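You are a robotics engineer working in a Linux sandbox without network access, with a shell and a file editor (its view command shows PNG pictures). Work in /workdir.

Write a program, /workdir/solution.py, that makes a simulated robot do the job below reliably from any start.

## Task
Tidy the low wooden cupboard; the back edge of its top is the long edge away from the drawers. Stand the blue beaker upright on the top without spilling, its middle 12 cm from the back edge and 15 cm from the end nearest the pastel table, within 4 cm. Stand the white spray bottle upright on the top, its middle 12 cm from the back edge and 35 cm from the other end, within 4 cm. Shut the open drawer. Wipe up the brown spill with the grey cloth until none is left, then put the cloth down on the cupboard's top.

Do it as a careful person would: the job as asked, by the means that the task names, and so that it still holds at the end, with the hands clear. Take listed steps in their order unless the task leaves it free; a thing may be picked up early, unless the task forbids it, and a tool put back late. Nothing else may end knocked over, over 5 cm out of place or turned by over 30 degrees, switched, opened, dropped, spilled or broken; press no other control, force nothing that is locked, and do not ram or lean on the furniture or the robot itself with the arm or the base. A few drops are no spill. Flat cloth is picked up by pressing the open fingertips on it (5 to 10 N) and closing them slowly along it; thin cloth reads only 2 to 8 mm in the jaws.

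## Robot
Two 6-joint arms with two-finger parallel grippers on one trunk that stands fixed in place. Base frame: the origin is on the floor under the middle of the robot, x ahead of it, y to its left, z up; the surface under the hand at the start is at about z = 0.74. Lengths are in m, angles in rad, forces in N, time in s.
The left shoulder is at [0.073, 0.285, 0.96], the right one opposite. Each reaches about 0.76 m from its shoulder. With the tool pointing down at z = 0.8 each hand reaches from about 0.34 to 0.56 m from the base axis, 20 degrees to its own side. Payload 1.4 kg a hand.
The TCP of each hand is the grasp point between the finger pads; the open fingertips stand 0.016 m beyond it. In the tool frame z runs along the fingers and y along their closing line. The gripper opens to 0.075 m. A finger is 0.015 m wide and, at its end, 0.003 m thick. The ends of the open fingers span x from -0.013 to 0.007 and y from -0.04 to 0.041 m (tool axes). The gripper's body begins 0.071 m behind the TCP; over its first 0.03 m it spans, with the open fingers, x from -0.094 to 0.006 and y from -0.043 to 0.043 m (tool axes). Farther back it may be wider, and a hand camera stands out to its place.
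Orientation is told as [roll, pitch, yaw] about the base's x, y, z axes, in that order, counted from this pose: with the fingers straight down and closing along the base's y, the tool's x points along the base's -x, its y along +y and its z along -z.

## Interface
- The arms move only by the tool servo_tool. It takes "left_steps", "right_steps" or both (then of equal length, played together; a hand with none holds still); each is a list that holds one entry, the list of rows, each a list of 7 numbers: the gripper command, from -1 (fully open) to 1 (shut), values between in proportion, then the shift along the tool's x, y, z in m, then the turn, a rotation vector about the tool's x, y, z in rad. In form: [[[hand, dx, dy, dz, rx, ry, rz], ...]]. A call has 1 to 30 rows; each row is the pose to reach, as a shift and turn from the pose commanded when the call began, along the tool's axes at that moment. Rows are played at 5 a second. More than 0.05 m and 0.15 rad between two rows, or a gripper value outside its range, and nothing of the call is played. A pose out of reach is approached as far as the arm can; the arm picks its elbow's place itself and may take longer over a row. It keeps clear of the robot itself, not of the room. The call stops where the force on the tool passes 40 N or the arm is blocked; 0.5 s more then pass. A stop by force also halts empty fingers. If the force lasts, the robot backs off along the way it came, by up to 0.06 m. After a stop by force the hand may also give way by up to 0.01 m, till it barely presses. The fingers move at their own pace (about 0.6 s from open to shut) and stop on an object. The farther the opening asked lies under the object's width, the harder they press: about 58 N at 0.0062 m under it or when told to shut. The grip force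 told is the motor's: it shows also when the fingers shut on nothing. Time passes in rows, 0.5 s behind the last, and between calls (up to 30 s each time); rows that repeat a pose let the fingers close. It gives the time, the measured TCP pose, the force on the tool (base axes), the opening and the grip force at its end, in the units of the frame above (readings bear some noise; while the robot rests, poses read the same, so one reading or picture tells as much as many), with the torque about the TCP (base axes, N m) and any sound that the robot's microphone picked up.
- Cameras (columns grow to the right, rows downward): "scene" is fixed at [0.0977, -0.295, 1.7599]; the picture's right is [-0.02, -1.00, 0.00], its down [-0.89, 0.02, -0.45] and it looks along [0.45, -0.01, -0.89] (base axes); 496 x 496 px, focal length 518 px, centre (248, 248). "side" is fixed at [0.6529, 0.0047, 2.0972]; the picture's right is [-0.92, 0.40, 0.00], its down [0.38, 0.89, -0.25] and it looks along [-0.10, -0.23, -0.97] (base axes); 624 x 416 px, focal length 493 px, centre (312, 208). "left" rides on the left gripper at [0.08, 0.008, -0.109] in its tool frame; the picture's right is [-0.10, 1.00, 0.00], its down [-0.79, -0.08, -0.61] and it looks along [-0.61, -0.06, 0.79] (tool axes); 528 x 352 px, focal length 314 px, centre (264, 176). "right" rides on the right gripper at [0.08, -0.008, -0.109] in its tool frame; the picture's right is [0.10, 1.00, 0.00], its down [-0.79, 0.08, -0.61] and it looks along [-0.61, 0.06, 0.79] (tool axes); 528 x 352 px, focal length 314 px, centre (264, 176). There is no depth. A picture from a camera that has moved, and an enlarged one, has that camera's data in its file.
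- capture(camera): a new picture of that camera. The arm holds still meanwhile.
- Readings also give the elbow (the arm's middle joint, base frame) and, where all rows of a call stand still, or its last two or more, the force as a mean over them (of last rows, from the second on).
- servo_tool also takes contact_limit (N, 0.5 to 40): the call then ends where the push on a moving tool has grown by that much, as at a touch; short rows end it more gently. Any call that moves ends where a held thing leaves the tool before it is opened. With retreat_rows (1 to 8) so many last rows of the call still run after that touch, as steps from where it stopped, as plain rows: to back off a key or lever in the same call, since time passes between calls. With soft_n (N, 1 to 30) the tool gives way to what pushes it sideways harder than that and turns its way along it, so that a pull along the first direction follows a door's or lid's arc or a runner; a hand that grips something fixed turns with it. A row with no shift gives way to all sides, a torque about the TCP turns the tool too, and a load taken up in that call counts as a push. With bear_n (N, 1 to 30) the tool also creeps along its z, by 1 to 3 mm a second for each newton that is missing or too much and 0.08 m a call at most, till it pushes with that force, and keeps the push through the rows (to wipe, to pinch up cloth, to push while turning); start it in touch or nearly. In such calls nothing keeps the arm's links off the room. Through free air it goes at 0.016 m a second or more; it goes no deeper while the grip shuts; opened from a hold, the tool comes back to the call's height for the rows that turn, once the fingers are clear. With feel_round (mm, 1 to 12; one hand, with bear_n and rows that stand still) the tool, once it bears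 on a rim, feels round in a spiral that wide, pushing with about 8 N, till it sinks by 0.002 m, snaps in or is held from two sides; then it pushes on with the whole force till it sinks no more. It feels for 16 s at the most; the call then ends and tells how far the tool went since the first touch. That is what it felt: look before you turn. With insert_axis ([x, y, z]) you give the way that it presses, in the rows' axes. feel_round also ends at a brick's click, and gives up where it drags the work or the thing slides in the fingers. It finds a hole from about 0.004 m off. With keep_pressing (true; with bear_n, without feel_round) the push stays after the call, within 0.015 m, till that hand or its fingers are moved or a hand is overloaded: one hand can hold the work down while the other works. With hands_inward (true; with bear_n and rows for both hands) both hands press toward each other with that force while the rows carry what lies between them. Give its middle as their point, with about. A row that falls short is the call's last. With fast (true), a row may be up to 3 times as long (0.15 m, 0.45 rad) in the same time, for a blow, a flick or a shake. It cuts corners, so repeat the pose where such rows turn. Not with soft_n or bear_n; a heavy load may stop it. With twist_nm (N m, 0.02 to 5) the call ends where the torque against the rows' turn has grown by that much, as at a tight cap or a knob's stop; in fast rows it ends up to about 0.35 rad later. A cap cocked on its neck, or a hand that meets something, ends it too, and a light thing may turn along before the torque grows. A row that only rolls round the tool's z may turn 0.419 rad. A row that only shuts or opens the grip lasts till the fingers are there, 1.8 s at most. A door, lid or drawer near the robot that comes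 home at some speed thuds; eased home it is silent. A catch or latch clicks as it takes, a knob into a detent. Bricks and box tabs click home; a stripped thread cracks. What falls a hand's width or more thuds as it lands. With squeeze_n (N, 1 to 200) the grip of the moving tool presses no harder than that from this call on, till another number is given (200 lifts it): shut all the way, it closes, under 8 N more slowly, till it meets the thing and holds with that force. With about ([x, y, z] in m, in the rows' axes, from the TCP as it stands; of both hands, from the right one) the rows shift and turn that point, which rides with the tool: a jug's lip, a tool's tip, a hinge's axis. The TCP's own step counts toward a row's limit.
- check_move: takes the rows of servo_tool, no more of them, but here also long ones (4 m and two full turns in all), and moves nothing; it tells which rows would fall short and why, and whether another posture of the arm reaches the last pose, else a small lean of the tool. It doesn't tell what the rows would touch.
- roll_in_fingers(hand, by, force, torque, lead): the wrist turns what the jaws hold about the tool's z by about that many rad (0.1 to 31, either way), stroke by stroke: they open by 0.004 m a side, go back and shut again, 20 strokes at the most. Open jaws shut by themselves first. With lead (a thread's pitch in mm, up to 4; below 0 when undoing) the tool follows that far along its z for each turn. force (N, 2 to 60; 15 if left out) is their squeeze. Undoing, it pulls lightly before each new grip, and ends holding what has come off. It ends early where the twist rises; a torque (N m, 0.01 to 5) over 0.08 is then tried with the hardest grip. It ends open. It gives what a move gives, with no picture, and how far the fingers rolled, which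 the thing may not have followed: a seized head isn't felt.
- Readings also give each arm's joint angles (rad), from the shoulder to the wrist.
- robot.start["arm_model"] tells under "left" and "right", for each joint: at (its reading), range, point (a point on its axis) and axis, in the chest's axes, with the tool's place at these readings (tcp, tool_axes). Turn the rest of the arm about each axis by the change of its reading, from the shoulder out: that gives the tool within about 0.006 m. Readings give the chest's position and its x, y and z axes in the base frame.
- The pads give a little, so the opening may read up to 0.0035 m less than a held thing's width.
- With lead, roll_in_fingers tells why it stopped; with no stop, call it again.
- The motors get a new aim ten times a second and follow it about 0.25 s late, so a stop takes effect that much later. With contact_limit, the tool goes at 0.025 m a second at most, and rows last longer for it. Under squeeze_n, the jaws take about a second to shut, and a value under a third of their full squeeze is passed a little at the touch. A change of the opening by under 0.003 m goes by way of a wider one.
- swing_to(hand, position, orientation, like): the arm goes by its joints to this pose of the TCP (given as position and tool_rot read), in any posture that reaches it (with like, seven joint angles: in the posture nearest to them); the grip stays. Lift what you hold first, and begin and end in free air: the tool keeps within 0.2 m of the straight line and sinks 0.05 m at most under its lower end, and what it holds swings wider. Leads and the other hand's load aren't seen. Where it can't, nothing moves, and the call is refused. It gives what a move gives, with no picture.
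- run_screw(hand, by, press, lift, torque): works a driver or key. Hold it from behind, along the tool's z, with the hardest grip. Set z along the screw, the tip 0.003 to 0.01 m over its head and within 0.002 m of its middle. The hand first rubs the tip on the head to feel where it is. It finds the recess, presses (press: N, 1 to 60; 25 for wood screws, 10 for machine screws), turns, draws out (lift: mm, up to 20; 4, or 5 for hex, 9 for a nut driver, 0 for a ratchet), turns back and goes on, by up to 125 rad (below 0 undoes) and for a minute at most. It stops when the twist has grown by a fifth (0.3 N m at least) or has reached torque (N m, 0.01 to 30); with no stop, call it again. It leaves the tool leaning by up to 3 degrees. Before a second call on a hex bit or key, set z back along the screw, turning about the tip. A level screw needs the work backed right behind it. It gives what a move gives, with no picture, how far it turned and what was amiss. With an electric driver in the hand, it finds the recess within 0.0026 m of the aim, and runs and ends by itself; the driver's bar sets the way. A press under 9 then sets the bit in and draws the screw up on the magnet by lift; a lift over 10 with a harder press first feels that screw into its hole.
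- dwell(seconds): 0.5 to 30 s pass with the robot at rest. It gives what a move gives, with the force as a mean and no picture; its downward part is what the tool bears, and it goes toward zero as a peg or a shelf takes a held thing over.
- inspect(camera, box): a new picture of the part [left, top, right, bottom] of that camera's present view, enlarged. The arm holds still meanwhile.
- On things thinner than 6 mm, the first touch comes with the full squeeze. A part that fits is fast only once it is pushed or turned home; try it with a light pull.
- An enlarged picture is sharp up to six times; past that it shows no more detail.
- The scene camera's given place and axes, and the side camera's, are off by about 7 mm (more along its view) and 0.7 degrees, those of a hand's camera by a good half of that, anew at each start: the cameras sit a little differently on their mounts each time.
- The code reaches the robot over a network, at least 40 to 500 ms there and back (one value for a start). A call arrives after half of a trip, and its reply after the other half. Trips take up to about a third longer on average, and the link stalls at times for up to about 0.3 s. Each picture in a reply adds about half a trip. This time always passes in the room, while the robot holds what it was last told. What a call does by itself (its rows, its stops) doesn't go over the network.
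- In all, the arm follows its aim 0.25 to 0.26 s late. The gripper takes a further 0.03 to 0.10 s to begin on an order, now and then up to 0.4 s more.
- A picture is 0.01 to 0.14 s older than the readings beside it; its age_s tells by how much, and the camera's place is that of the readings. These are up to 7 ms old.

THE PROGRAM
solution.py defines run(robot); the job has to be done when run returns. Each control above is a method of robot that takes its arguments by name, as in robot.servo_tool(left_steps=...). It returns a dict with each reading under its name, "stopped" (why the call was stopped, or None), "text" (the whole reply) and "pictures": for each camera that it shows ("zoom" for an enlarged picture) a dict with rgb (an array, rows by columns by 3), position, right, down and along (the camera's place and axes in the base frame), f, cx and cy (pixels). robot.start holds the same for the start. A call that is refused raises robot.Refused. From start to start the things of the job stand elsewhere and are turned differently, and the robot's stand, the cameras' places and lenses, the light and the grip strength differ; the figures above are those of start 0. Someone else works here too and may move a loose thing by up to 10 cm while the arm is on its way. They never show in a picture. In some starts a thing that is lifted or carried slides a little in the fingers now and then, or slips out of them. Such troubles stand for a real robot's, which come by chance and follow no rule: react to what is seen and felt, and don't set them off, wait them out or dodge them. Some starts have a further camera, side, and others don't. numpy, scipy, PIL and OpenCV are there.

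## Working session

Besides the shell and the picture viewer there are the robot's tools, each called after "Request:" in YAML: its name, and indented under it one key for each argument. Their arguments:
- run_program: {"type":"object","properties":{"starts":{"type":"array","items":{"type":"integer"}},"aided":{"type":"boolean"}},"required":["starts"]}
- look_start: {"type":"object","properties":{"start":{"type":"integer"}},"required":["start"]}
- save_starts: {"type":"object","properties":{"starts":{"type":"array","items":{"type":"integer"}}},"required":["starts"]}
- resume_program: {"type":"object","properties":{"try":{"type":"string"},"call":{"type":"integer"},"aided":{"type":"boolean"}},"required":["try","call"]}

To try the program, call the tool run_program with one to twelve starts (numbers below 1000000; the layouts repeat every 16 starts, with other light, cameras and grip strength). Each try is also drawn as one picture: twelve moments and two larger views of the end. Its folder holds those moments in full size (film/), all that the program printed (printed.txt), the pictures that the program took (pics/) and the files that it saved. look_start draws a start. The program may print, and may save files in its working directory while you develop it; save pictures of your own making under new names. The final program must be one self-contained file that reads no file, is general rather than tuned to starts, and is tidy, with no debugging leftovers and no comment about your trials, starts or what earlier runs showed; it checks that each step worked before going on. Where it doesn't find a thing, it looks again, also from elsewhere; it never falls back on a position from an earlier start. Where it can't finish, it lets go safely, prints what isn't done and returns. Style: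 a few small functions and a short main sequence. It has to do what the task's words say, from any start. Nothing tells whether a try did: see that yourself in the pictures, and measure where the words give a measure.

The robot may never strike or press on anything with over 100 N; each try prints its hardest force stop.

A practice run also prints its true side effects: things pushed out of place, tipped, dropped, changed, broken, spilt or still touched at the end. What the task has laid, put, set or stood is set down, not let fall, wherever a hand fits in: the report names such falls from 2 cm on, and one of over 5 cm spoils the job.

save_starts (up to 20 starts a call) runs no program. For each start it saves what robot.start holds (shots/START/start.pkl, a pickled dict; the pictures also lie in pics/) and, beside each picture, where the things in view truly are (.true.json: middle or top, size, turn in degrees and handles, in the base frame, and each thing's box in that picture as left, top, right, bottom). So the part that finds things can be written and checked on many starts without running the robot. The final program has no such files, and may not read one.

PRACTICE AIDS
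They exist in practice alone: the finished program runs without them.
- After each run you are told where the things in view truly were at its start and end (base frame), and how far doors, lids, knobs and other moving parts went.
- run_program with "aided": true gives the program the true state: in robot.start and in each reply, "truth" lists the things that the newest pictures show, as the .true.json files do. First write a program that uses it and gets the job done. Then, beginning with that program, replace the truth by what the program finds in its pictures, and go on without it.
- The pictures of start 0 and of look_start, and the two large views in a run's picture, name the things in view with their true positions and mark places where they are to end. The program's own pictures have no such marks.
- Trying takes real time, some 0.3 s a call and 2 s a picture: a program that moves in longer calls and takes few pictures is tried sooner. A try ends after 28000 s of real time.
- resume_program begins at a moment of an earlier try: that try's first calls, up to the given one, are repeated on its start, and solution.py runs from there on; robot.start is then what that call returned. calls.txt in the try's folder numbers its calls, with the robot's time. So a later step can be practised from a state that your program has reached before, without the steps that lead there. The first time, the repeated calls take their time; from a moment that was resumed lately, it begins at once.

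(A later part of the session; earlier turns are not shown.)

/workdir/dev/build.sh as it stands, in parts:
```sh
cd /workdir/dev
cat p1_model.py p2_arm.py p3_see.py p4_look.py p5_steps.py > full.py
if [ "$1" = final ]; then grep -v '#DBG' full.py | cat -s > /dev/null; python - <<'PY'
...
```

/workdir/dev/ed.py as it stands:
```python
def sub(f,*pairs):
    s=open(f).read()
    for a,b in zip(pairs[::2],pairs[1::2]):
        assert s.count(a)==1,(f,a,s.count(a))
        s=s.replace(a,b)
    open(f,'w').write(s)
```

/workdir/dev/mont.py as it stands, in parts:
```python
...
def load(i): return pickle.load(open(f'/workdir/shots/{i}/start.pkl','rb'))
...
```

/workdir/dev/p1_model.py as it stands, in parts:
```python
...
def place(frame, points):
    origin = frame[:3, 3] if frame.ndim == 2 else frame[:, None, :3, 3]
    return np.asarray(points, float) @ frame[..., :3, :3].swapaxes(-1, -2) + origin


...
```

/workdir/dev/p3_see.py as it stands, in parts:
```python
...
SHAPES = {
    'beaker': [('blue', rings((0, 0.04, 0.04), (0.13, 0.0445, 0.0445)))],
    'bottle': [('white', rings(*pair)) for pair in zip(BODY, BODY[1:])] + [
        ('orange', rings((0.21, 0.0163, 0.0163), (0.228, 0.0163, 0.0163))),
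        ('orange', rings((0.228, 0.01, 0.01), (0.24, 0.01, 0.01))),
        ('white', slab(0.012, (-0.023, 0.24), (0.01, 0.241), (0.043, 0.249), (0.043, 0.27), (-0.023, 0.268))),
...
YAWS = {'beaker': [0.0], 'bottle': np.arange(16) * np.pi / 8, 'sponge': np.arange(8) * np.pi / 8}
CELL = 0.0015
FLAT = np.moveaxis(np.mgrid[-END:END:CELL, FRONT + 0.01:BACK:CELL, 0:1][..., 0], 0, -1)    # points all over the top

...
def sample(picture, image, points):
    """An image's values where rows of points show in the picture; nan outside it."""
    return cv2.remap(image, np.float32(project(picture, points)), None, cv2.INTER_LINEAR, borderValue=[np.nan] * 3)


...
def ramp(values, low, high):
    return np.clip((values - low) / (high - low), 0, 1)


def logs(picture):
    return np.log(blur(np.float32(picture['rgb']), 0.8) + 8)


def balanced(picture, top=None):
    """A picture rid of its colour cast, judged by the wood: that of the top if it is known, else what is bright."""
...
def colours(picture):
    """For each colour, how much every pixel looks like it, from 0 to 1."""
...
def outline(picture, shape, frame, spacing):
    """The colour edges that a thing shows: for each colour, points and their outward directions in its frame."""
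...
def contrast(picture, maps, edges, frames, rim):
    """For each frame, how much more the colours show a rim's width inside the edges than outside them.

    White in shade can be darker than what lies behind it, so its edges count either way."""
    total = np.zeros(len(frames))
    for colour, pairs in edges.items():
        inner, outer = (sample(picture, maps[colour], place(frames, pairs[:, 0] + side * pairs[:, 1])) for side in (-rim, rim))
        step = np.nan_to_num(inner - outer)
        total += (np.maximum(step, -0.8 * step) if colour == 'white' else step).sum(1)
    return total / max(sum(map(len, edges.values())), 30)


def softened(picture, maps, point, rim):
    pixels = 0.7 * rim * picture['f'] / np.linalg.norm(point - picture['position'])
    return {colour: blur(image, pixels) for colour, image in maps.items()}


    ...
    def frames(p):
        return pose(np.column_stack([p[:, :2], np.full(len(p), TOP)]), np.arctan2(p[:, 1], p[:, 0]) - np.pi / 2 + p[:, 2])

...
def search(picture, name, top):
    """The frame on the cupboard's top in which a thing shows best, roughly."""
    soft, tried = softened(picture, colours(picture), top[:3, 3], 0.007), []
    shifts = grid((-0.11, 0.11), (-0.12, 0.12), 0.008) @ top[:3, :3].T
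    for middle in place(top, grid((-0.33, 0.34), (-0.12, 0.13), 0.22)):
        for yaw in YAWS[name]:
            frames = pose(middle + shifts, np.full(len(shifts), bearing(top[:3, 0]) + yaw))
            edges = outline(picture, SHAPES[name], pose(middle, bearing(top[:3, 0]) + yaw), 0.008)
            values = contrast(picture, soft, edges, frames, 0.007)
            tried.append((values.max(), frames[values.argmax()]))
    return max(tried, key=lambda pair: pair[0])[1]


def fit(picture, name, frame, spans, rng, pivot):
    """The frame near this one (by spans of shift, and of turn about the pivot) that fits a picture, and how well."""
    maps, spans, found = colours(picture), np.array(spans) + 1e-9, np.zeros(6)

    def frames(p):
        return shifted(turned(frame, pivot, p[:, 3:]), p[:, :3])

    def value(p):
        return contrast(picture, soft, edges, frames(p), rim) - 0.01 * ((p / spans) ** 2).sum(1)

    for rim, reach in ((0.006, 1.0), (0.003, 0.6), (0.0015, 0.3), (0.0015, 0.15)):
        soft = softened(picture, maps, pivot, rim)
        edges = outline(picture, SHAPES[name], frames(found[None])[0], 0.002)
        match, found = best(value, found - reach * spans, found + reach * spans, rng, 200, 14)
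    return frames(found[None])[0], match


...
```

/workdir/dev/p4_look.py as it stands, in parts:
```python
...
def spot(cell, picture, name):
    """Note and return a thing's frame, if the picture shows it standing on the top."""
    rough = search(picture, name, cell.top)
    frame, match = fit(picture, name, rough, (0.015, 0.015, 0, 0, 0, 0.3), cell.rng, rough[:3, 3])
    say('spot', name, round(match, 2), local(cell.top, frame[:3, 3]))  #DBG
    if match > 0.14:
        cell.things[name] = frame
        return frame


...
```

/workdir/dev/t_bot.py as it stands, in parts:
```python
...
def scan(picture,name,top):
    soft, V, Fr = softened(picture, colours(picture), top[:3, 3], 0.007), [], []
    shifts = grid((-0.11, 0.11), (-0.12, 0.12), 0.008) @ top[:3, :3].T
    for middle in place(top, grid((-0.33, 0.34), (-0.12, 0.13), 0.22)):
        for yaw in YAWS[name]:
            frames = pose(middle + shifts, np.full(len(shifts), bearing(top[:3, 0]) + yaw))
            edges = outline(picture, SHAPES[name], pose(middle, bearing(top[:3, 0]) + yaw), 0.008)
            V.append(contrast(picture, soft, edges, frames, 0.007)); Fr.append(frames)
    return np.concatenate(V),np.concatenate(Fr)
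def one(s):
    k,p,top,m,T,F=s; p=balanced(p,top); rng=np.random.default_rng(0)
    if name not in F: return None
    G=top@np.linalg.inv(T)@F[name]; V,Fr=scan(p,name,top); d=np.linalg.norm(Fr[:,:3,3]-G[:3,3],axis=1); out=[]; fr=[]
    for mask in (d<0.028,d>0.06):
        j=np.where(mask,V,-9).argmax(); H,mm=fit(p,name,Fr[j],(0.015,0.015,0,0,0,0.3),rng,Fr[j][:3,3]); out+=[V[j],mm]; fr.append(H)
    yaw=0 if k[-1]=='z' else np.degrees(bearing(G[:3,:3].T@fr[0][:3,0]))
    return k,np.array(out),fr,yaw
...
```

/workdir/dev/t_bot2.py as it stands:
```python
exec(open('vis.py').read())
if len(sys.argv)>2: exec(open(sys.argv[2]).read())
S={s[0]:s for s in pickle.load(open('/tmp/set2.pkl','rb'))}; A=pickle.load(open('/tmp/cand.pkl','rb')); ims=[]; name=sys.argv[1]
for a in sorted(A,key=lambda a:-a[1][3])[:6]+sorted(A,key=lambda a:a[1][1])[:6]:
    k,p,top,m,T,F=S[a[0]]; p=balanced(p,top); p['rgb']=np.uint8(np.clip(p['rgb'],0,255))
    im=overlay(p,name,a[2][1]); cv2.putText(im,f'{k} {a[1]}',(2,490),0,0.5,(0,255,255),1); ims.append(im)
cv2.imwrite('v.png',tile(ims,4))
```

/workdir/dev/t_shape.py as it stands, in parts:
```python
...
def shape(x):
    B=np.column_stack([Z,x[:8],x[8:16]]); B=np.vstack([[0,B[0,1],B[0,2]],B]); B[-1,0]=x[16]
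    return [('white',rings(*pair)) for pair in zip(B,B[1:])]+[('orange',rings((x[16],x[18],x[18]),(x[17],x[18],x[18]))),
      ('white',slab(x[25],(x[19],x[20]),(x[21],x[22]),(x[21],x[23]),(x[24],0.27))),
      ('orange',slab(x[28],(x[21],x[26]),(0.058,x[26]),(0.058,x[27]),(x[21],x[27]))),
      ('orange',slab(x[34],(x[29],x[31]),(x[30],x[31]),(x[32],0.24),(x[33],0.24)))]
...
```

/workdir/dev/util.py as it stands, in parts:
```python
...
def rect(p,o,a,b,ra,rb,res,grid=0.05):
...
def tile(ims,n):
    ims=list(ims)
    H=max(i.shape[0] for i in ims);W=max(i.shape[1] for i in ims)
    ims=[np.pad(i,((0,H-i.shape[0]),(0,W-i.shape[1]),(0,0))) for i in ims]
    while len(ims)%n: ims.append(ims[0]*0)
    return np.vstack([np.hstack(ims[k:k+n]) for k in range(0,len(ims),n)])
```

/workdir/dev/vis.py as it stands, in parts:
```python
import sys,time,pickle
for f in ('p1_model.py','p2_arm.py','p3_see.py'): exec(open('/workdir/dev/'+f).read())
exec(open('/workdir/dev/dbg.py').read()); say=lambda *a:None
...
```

View /workdir/dev/v.png

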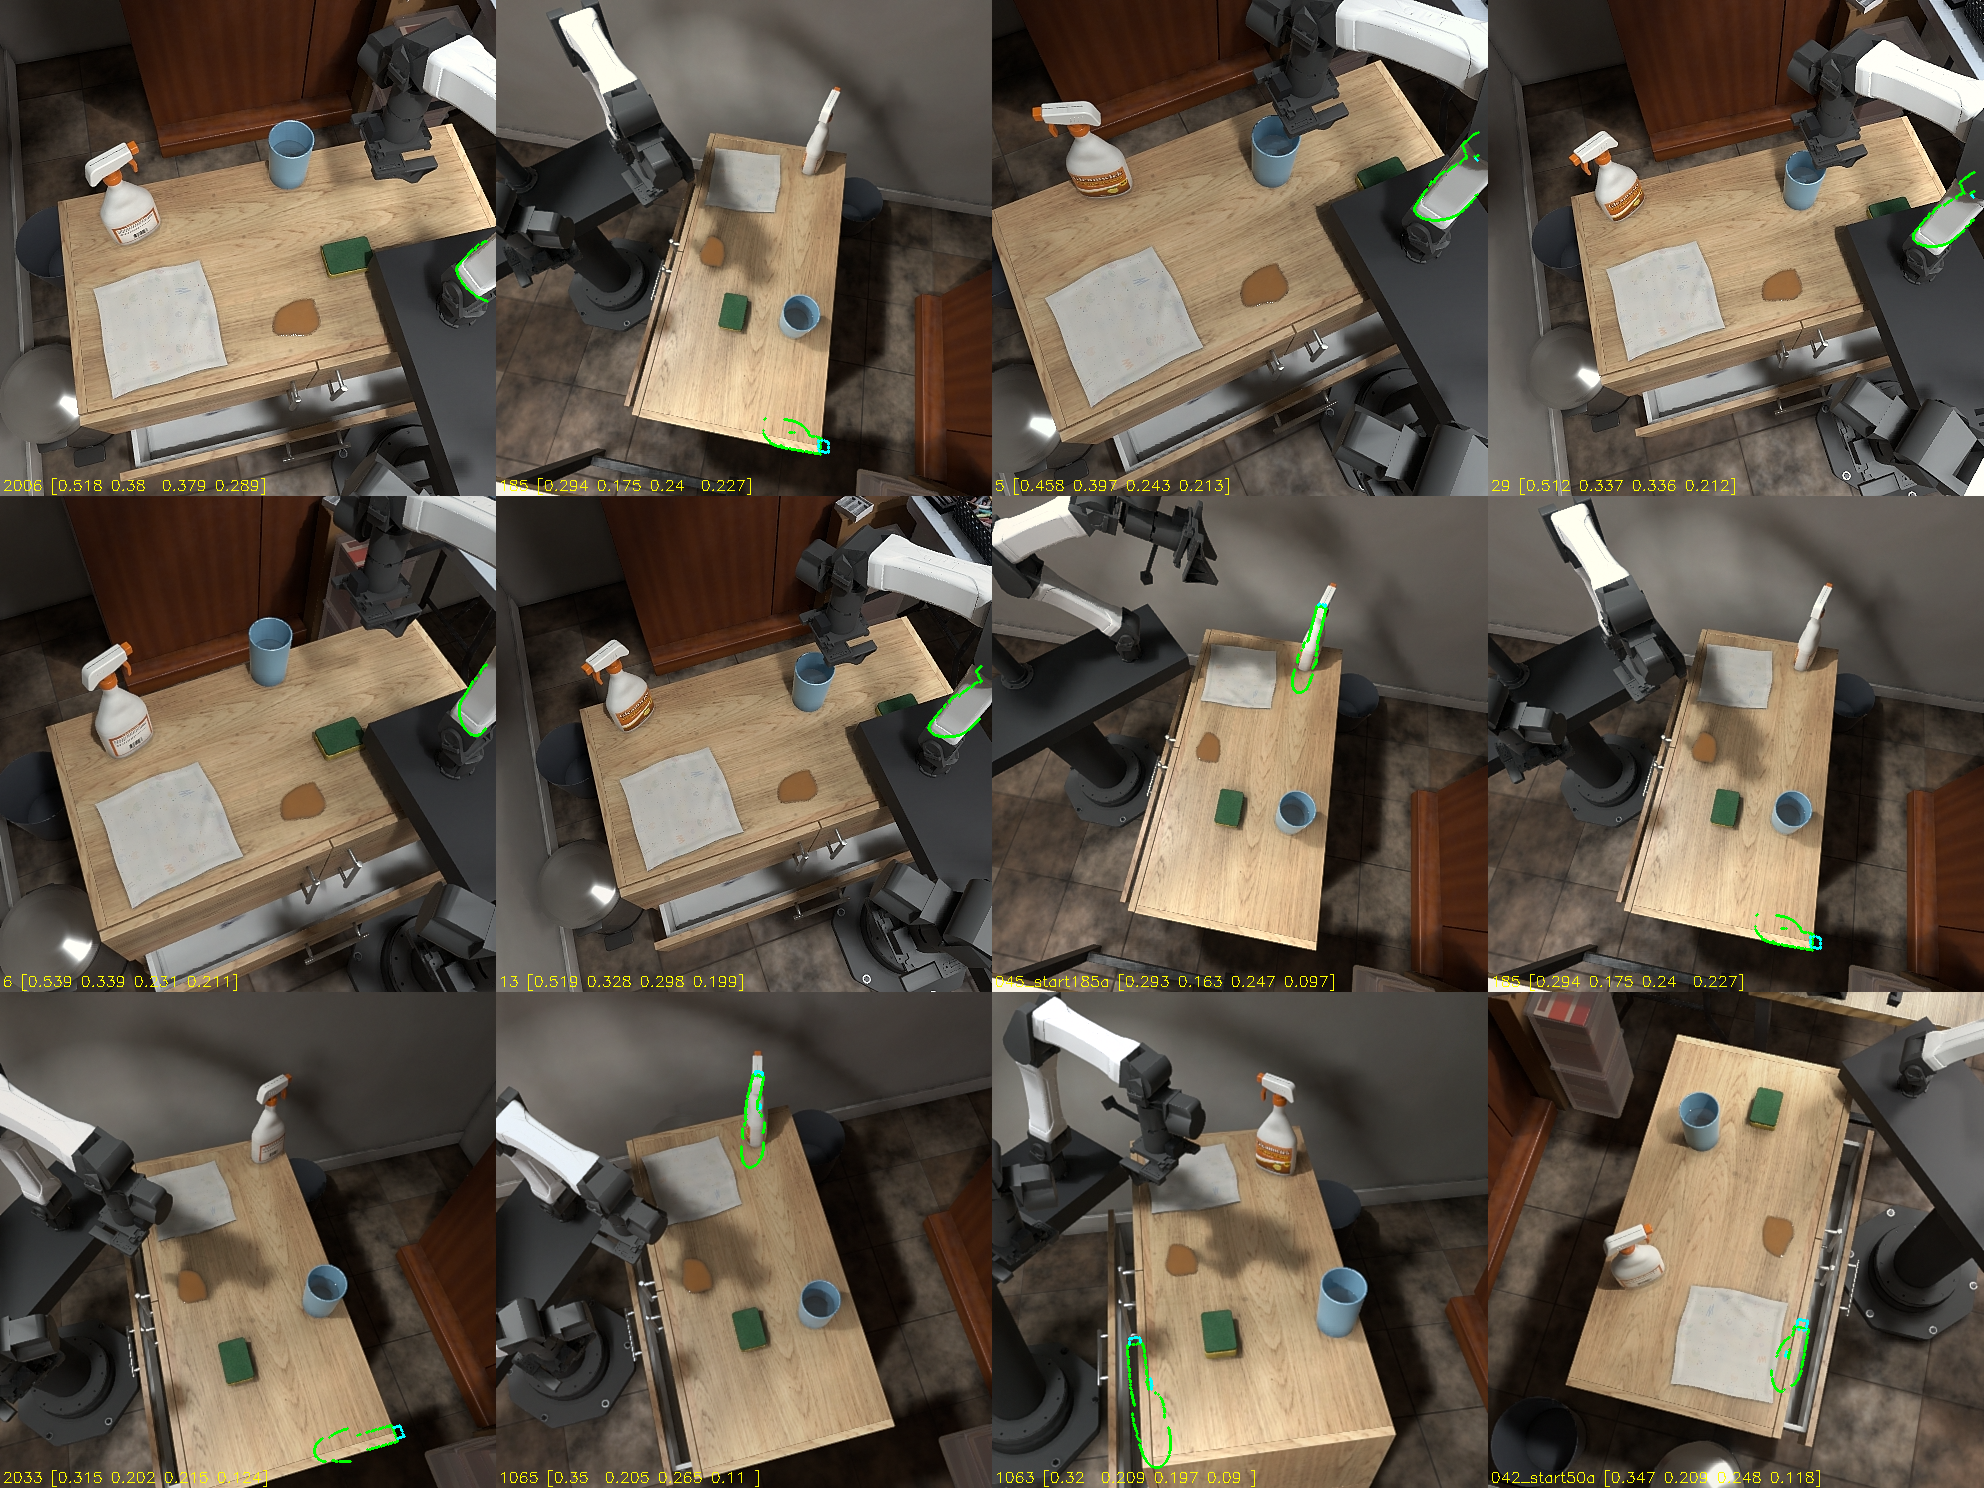

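```bash
cd /workdir/dev; export OMP_NUM_THREADS=1; cat > t_bot3.py <<'EOF'
exec(open('vis.py').read())
S={s[0]:s for s in pickle.load(open('/tmp/set2.pkl','rb'))}; A=pickle.load(open('/tmp/cand.pkl','rb')); R=[]
for a in A:
    k,p,top,m,T,F=S[a[0]]; p=balanced(p,top); maps=colours(p); L=logs(p); r=[]
    for H in a[2]:
        e=outline(p,SHAPES['bottle'],H,0.002); row=[]
        for rim in (0.003,):
            soft=softened(p,maps,H[:3,3],rim)
            row+=[contrast(p,soft,{c:e[c]},H[None],rim)[0] if c in e else 0 for c in ('white','orange')]
        inner=place(H,e['white'][:,0]-0.005*e['white'][:,1])[None]; v=sample(p,L,inner)[0]
        row+=[np.nanmean(sample(p,maps['wood'],inner)),*np.nanpercentile(v[:,0]-v[:,2],[20,50,80]),*np.nanpercentile(v[:,2],[20,50,80]),len(e['white']),len(e.get('orange',[]))]
        r.append(row)
    R.append(r)
R=np.array(R)
for j,n in enumerate('white orange wood rb20 rb50 rb80 b20 b50 b80 nw no'.split()): print(n.ljust(7),'true',np.percentile(R[:,0,j],[0,2,10,50,90,98,100]),'false',np.percentile(R[:,1,j],[0,10,50,90,98,100]))
EOF
python t_bot3.py
```

```text
white   true [0.264 0.287 0.333 0.402 0.452 0.482 0.53 ] false [0.078 0.127 0.184 0.3   0.34  0.437]
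orange  true [0.057 0.213 0.419 0.554 0.639 0.666 0.685] false [-0.069 -0.     0.     0.186  0.358  0.535]
wood    true [0.01  0.036 0.092 0.165 0.245 0.299 0.354] false [0.    0.01  0.132 0.561 0.96  0.992]
rb20    true [-0.034 -0.008  0.012  0.029  0.05   0.061  0.078] false [-0.129 -0.024  0.02   0.084  0.344  0.361]
rb50    true [0.017 0.029 0.047 0.07  0.103 0.125 0.205] false [-0.127 -0.003  0.075  0.372  0.42   0.463]
rb80    true [0.051 0.068 0.159 0.263 0.549 0.661 0.843] false [-0.026  0.028  0.297  0.445  0.566  1.169]
b20     true [4.112 4.226 4.353 4.661 4.982 5.071 5.161] false [2.834 3.948 4.619 4.988 5.476 5.51 ]
b50     true [4.71  4.831 4.984 5.103 5.247 5.348 5.463] false [3.662 4.664 5.005 5.368 5.558 5.642]
b80     true [5.073 5.122 5.167 5.303 5.424 5.492 5.592] false [4.681 5.052 5.282 5.517 5.575 5.648]
nw      true [170.   204.   257.2  332.   368.   385.28 424.  ] false [ 97.   148.5  264.5  328.1  364.58 386.  ]
no      true [  5.   14.9  29.8  95.5 125.  129.  152. ] false [  0.    11.    35.5   86.   108.82 121.  ]
```

```bash
cd /workdir/dev; export OMP_NUM_THREADS=1; cat > v1.py <<'EOF'
import os
W=float(os.environ.get('W',3)); K=float(os.environ.get('K',0))
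_col=colours
def colours(picture):
    m=_col(picture); red, green, blue = logs(picture).transpose(2, 0, 1)
    m['white']=ramp(blue - W*np.abs(red - blue - 0.05), 3.9, 5.4); return m
def contrast(picture, maps, edges, frames, rim):
    steps=[np.zeros((len(frames),1))] if not edges else []
    for colour, pairs in edges.items():
        inner, outer = (sample(picture, maps[colour], place(frames, pairs[:, 0] + side * pairs[:, 1])) for side in (-rim, rim))
        step = np.nan_to_num(inner - outer)
        steps.append(np.maximum(step, -0.8 * step) if colour == 'white' else step)
    a=np.hstack(steps); mean=a.sum(1)/max(a.shape[1],30)
    least=np.min([s.mean(1) for s in steps],0)*(len(steps)>1)
    return mean*(1-K+K*ramp(least,0,0.15))
hard=set('045_start185a 185 1047 1048 1129 041_start153a 1065 043_start173z 1049 042_start50a 2006 5 29 6 13 2033 1063 2009 2025 2023'.split())
S=[s for j,s in enumerate(S) if s[0] in hard or j%8==0]
EOF
for v in "1 0" "3 0" "1 0.6" "2 0.6" "3 0.6"; do set -- $v; echo "== W $1 K $2"; W=$1 K=$2 python t_bot.py bottle v1.py | head -10; done
```

```text
== W 1 K 0
search true, fit true, search false, fit false
[[0.295 0.296 0.315 0.367 0.426 0.475 0.531 0.536 0.542]
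 [0.163 0.169 0.199 0.24  0.279 0.317 0.359 0.385 0.397]
 [0.181 0.183 0.191 0.213 0.232 0.27  0.339 0.353 0.381]
 [0.057 0.061 0.07  0.088 0.107 0.136 0.215 0.24  0.289]]
045_start185a [0.295 0.163 0.247 0.1  ] 0
1047 [0.328 0.234 0.269 0.169] -2
185 [0.297 0.171 0.238 0.224] 0
1129 [0.367 0.219 0.301 0.136] -1
1048 [0.412 0.237 0.344 0.135] -1
== W 3 K 0
search true, fit true, search false, fit false
[[0.302 0.31  0.318 0.378 0.439 0.484 0.553 0.575 0.62 ]
 [0.141 0.155 0.186 0.241 0.281 0.316 0.375 0.396 0.414]
 [0.179 0.188 0.199 0.23  0.253 0.28  0.335 0.348 0.363]
 [0.063 0.068 0.077 0.09  0.111 0.133 0.198 0.229 0.276]]
045_start185a [0.302 0.141 0.248 0.092] 0
1129 [0.381 0.205 0.323 0.147] 0
185 [0.319 0.159 0.243 0.088] -1
041_start153a [0.334 0.258 0.25  0.103] 0
044_start67z [0.366 0.254 0.28  0.164] 0
== W 1 K 0.6
search true, fit true, search false, fit false
[[0.223 0.257 0.311 0.367 0.426 0.475 0.531 0.536 0.542]
 [0.16  0.168 0.199 0.24  0.279 0.317 0.359 0.385 0.397]
 [0.099 0.101 0.123 0.168 0.184 0.194 0.236 0.244 0.248]
 [0.029 0.03  0.037 0.047 0.056 0.064 0.082 0.084 0.091]]
041_start153a [0.316 0.245 0.235 0.065] 0
043_start173z [0.317 0.228 0.226 0.091] 0
045_start185a [0.223 0.16  0.099 0.039] 0
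1047 [0.328 0.234 0.189 0.04 ] -2
185 [0.268 0.171 0.102 0.03 ] 0
== W 2 K 0.6
search true, fit true, search false, fit false
[[0.228 0.271 0.318 0.379 0.444 0.504 0.563 0.579 0.62 ]
 [0.144 0.157 0.193 0.247 0.285 0.329 0.389 0.393 0.404]
 [0.103 0.103 0.119 0.18  0.194 0.217 0.249 0.255 0.263]
 [0.027 0.031 0.037 0.049 0.059 0.071 0.086 0.092 0.095]]
041_start153a [0.323 0.254 0.249 0.065] 0
043_start173z [0.332 0.228 0.229 0.091] 0
1047 [0.335 0.216 0.212 0.049] -2
045_start185a [0.228 0.144 0.103 0.043] 0
044_start67z [0.368 0.253 0.217 0.085] 0
== W 3 K 0.6
search true, fit true, search false, fit false
[[0.225 0.269 0.309 0.378 0.439 0.484 0.553 0.575 0.62 ]
 [0.134 0.151 0.186 0.241 0.281 0.316 0.375 0.396 0.414]
 [0.097 0.099 0.118 0.173 0.194 0.213 0.251 0.264 0.268]
 [0.028 0.034 0.036 0.052 0.058 0.069 0.088 0.092 0.1  ]]
041_start153a [0.318 0.258 0.25  0.068] 0
043_start173z [0.325 0.227 0.218 0.087] 0
045_start185a [0.225 0.134 0.099 0.036] -1
1047 [0.329 0.204 0.201 0.048] -2
044_start67z [0.366 0.254 0.211 0.09 ] 0
```

```bash
cd /workdir/dev; export OMP_NUM_THREADS=1; python - <<'EOF'
from ed import sub
sub('p3_see.py','''def contrast(picture, maps, edges, frames, rim):
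    """For each frame, how much more the colours show a rim's width inside the edges than outside them.

    White in shade can be darker than what lies behind it, so its edges count either way."""
    total = np.zeros(len(frames))
''','''def contrast(picture, maps, edges, frames, rim, telltale=None):
    """For each frame, how much more the colours show a rim's width inside the edges than outside them.

    White in shade can be darker than what lies behind it, so its edges count either way.
    If a telltale colour is named, a frame counts for little unless that colour shows."""
    total, trust = np.zeros(len(frames)), 0.4 if telltale else 1
''','''    return total / max(sum(map(len, edges.values())), 30)
''','''        if colour == telltale:
            trust += 0.6 * ramp(step.mean(1), 0, 0.15)
    return trust * total / max(sum(map(len, edges.values())), 30)
''','''CELL = 0.0015
''','''TELLTALES = {'bottle': 'orange'}
CELL = 0.0015
''','values = contrast(picture, soft, edges, frames, 0.007)','values = contrast(picture, soft, edges, frames, 0.007, TELLTALES.get(name))',
'def fit(picture, name, frame, spans, rng, pivot):','def fit(picture, name, frame, spans, rng, pivot, telltale=None):',
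'return contrast(picture, soft, edges, frames(p), rim) - 0.01','return contrast(picture, soft, edges, frames(p), rim, telltale) - 0.01')
sub('p4_look.py','cell.rng, rough[:3, 3])','cell.rng, rough[:3, 3], TELLTALES.get(name))','''    if match > 0.14:
        cell.things[name] = frame''','''    if match > 0.12:
        cell.things[name] = frame''')
sub('t_bot.py','frames, 0.007))','frames, 0.007, TELLTALES.get(name)))','rng,Fr[j][:3,3])','rng,Fr[j][:3,3],TELLTALES.get(name))')
EOF
python t_bot.py beaker; cp /tmp/cand.pkl /tmp/cand_beaker.pkl; python t_bot2.py beaker; python t_bot.py sponge
```

```text
search true, fit true, search false, fit false
[[0.335 0.51  0.538 0.603 0.652 0.685 0.724 0.746 0.769]
 [0.173 0.231 0.244 0.305 0.342 0.386 0.431 0.443 0.508]
 [0.034 0.071 0.086 0.149 0.196 0.252 0.314 0.331 0.345]
 [0.006 0.024 0.03  0.062 0.106 0.141 0.164 0.184 0.209]]
30 [0.387 0.196 0.196 0.096] 173
2015 [0.335 0.173 0.139 0.064] -179
2024 [0.463 0.259 0.233 0.095] -148
16 [0.545 0.306 0.311 0.133] -149
042_start50a [0.51  0.24  0.273 0.134] -155
2037 [0.618 0.373 0.345 0.157] -170
13 [0.565 0.281 0.291 0.144] -176
044_start67z [0.615 0.38  0.328 0.149] 0
1113 [0.565 0.346 0.267 0.114] -51
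3 [0.549 0.298 0.249 0.112] -142
search true, fit true, search false, fit false
[[ 0.     0.024  0.257  0.437  0.671  0.727  0.774  0.787  0.793]
 [-0.     0.037  0.209  0.298  0.412  0.471  0.606  0.625  0.654]
 [ 0.     0.021  0.117  0.143  0.169  0.198  0.225  0.243  0.335]
 [-0.     0.024  0.052  0.083  0.11   0.168  0.219  0.238  0.259]]
21 [ 0. -0.  0. -0.] 180
16 [ 0. -0.  0. -0.] -135
2024 [ 0. -0.  0. -0.] -135
041_start158a [0.032 0.072 0.031 0.067] -180
041_start158z [0.035 0.074 0.033 0.071] 0
26 [0.022 0.03  0.02  0.02 ] -48
2015 [0.258 0.201 0.223 0.166] -180
2000 [0.256 0.219 0.198 0.119] -46
2004 [0.275 0.214 0.208 0.143] 178
043_start173a [0.289 0.229 0.211 0.144] 179
```

View /workdir/dev/v.png

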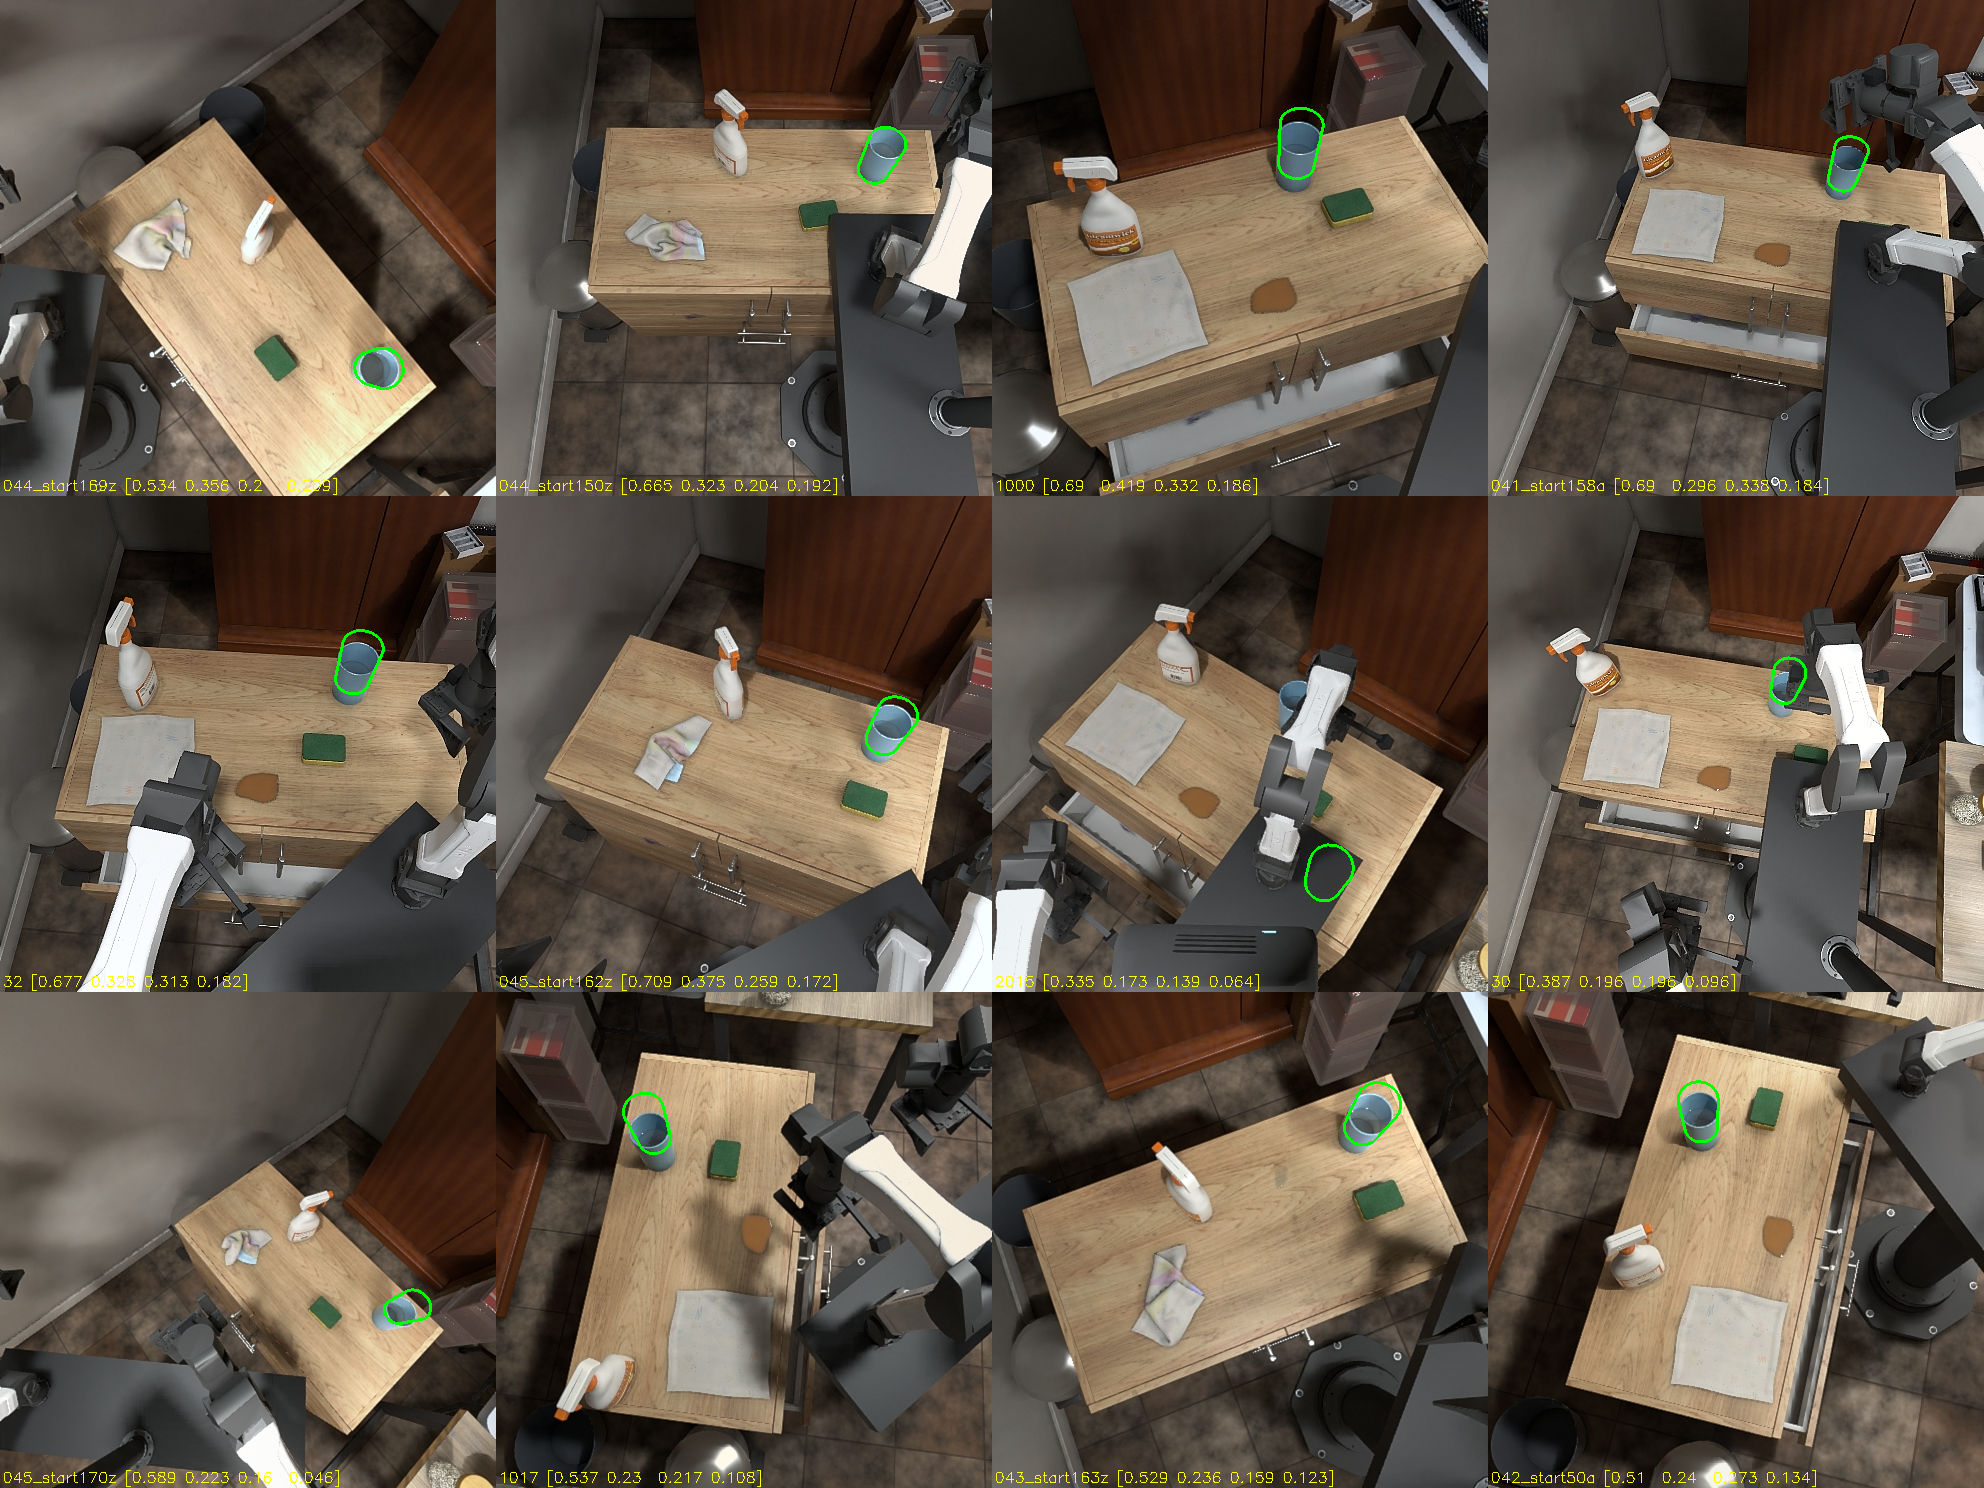

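```bash
cd /workdir/dev; export OMP_NUM_THREADS=1; cat > t_163.py <<'EOF'
exec(open('vis.py').read())
S={s[0]:s for s in pickle.load(open('/tmp/set2.pkl','rb'))}; ims=[]
top=S['043_start163a'][2]
L=pickle.load(open('/workdir/runs/043_start163/log.pkl','rb'))[0]
for l in [l for l in L if l[1]=='scene']:
    im=rect(l[2],top[:3,3],top[:3,0],top[:3,1],(-.2,.45),(-.1,.3),0.0018,0); cv2.putText(im,l[0],(2,12),0,0.5,(0,255,255),1); ims.append(im)
cv2.imwrite('v.png',tile(ims,5))
EOF
python t_163.py; grep -n -A14 'PIC 6 ' ../runs/043_start163/trace.txt | cut -c1-230
```

```text
34:PIC 6 right []
35-sight beaker 0.66 [0.0016 0.0006 0.0029] [0.8 2.4 0. ] 
36-plan beaker right 0.03 [0.0007 0.     0.     0.4499 0.4473 0.    ] turn 140 room [0.1074] elbow [1.22 1.17 1.22 1.15 1.37 1.47 1.53 1.34]
37-    r 6 t 70.7 [0.5664, -0.4199, 0.8624] err [ 1. -1.  2.] F [5.9, 0.1, 1.5] gap 0.0749 q [-0.23  0.79  1.22  0.68 -0.04  0.08] lag [  4. -12. -19.   8.  -2.   5.]   
38-PIC 7 right []
39-    r 1 t 73.1 [0.567, -0.4211, 0.8614] err [ 2. -2.  1.] F [-1.7, 0.9, 1.3] gap 0.005 q [-0.22  0.79  1.22  0.68 -0.05  0.08] lag [  6. -10. -19.   3. -12.   3.]   
40-    r 30 t 77.7 [0.5127, -0.5051, 0.8937] err [51. 47. 33.] F [-4.9, 1.9, -0.7] gap 0.0 q [-0.42  0.62  1.38  0.64 -0.04  0.09] lag [ 139.    3. -162.   94.    2.    4.]  stopped in row 18 (right hand): the held thing left the 
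41-PIC 8 right []
42-    r 1 t 79.9 [0.5119, -0.5053, 0.8911] err [-1. -0. -3.] F [-4.9, 1.8, 0.5] gap 0.0 q [-0.42  0.62  1.39  0.63 -0.04  0.09] lag [  3. -12.  -3.  -3.   2.   1.]   
43-    r 1 t 81.7 [0.5121, -0.5049, 0.8911] err [-1.  0. -3.] F [-2.3, 0.3, 0.7] gap 0.0748 q [-0.42  0.62  1.39  0.63 -0.04  0.09] lag [  4. -12.  -3.  -3.   2.   1.]   
44-    r 6 t 84.0 [0.5107, -0.5047, 0.9418] err [ -1.   0. -19.] F [-0.3, 0.5, -2.0] gap 0.0748 q [-0.42  0.62  1.18  0.88 -0.04  0.09] lag [  5.  13.  14. -16.   1.   1.]   
45-    r 14 t 88.0 [0.1924, -0.5128, 1.155] err [-5.  1.  8.] F [1.1, 0.8, 0.0] gap 0.0748 q [-1.03 -0.76  1.98  0.76  0.02  0.  ] lag [-30.  -6. -23.  14.  23.   5.]   
46-PIC 9 scene []
47-spot beaker 0.28 [0.1893 0.1234 0.    ]
48-OFF beaker [-0.1107  0.0084  0.    ]
```

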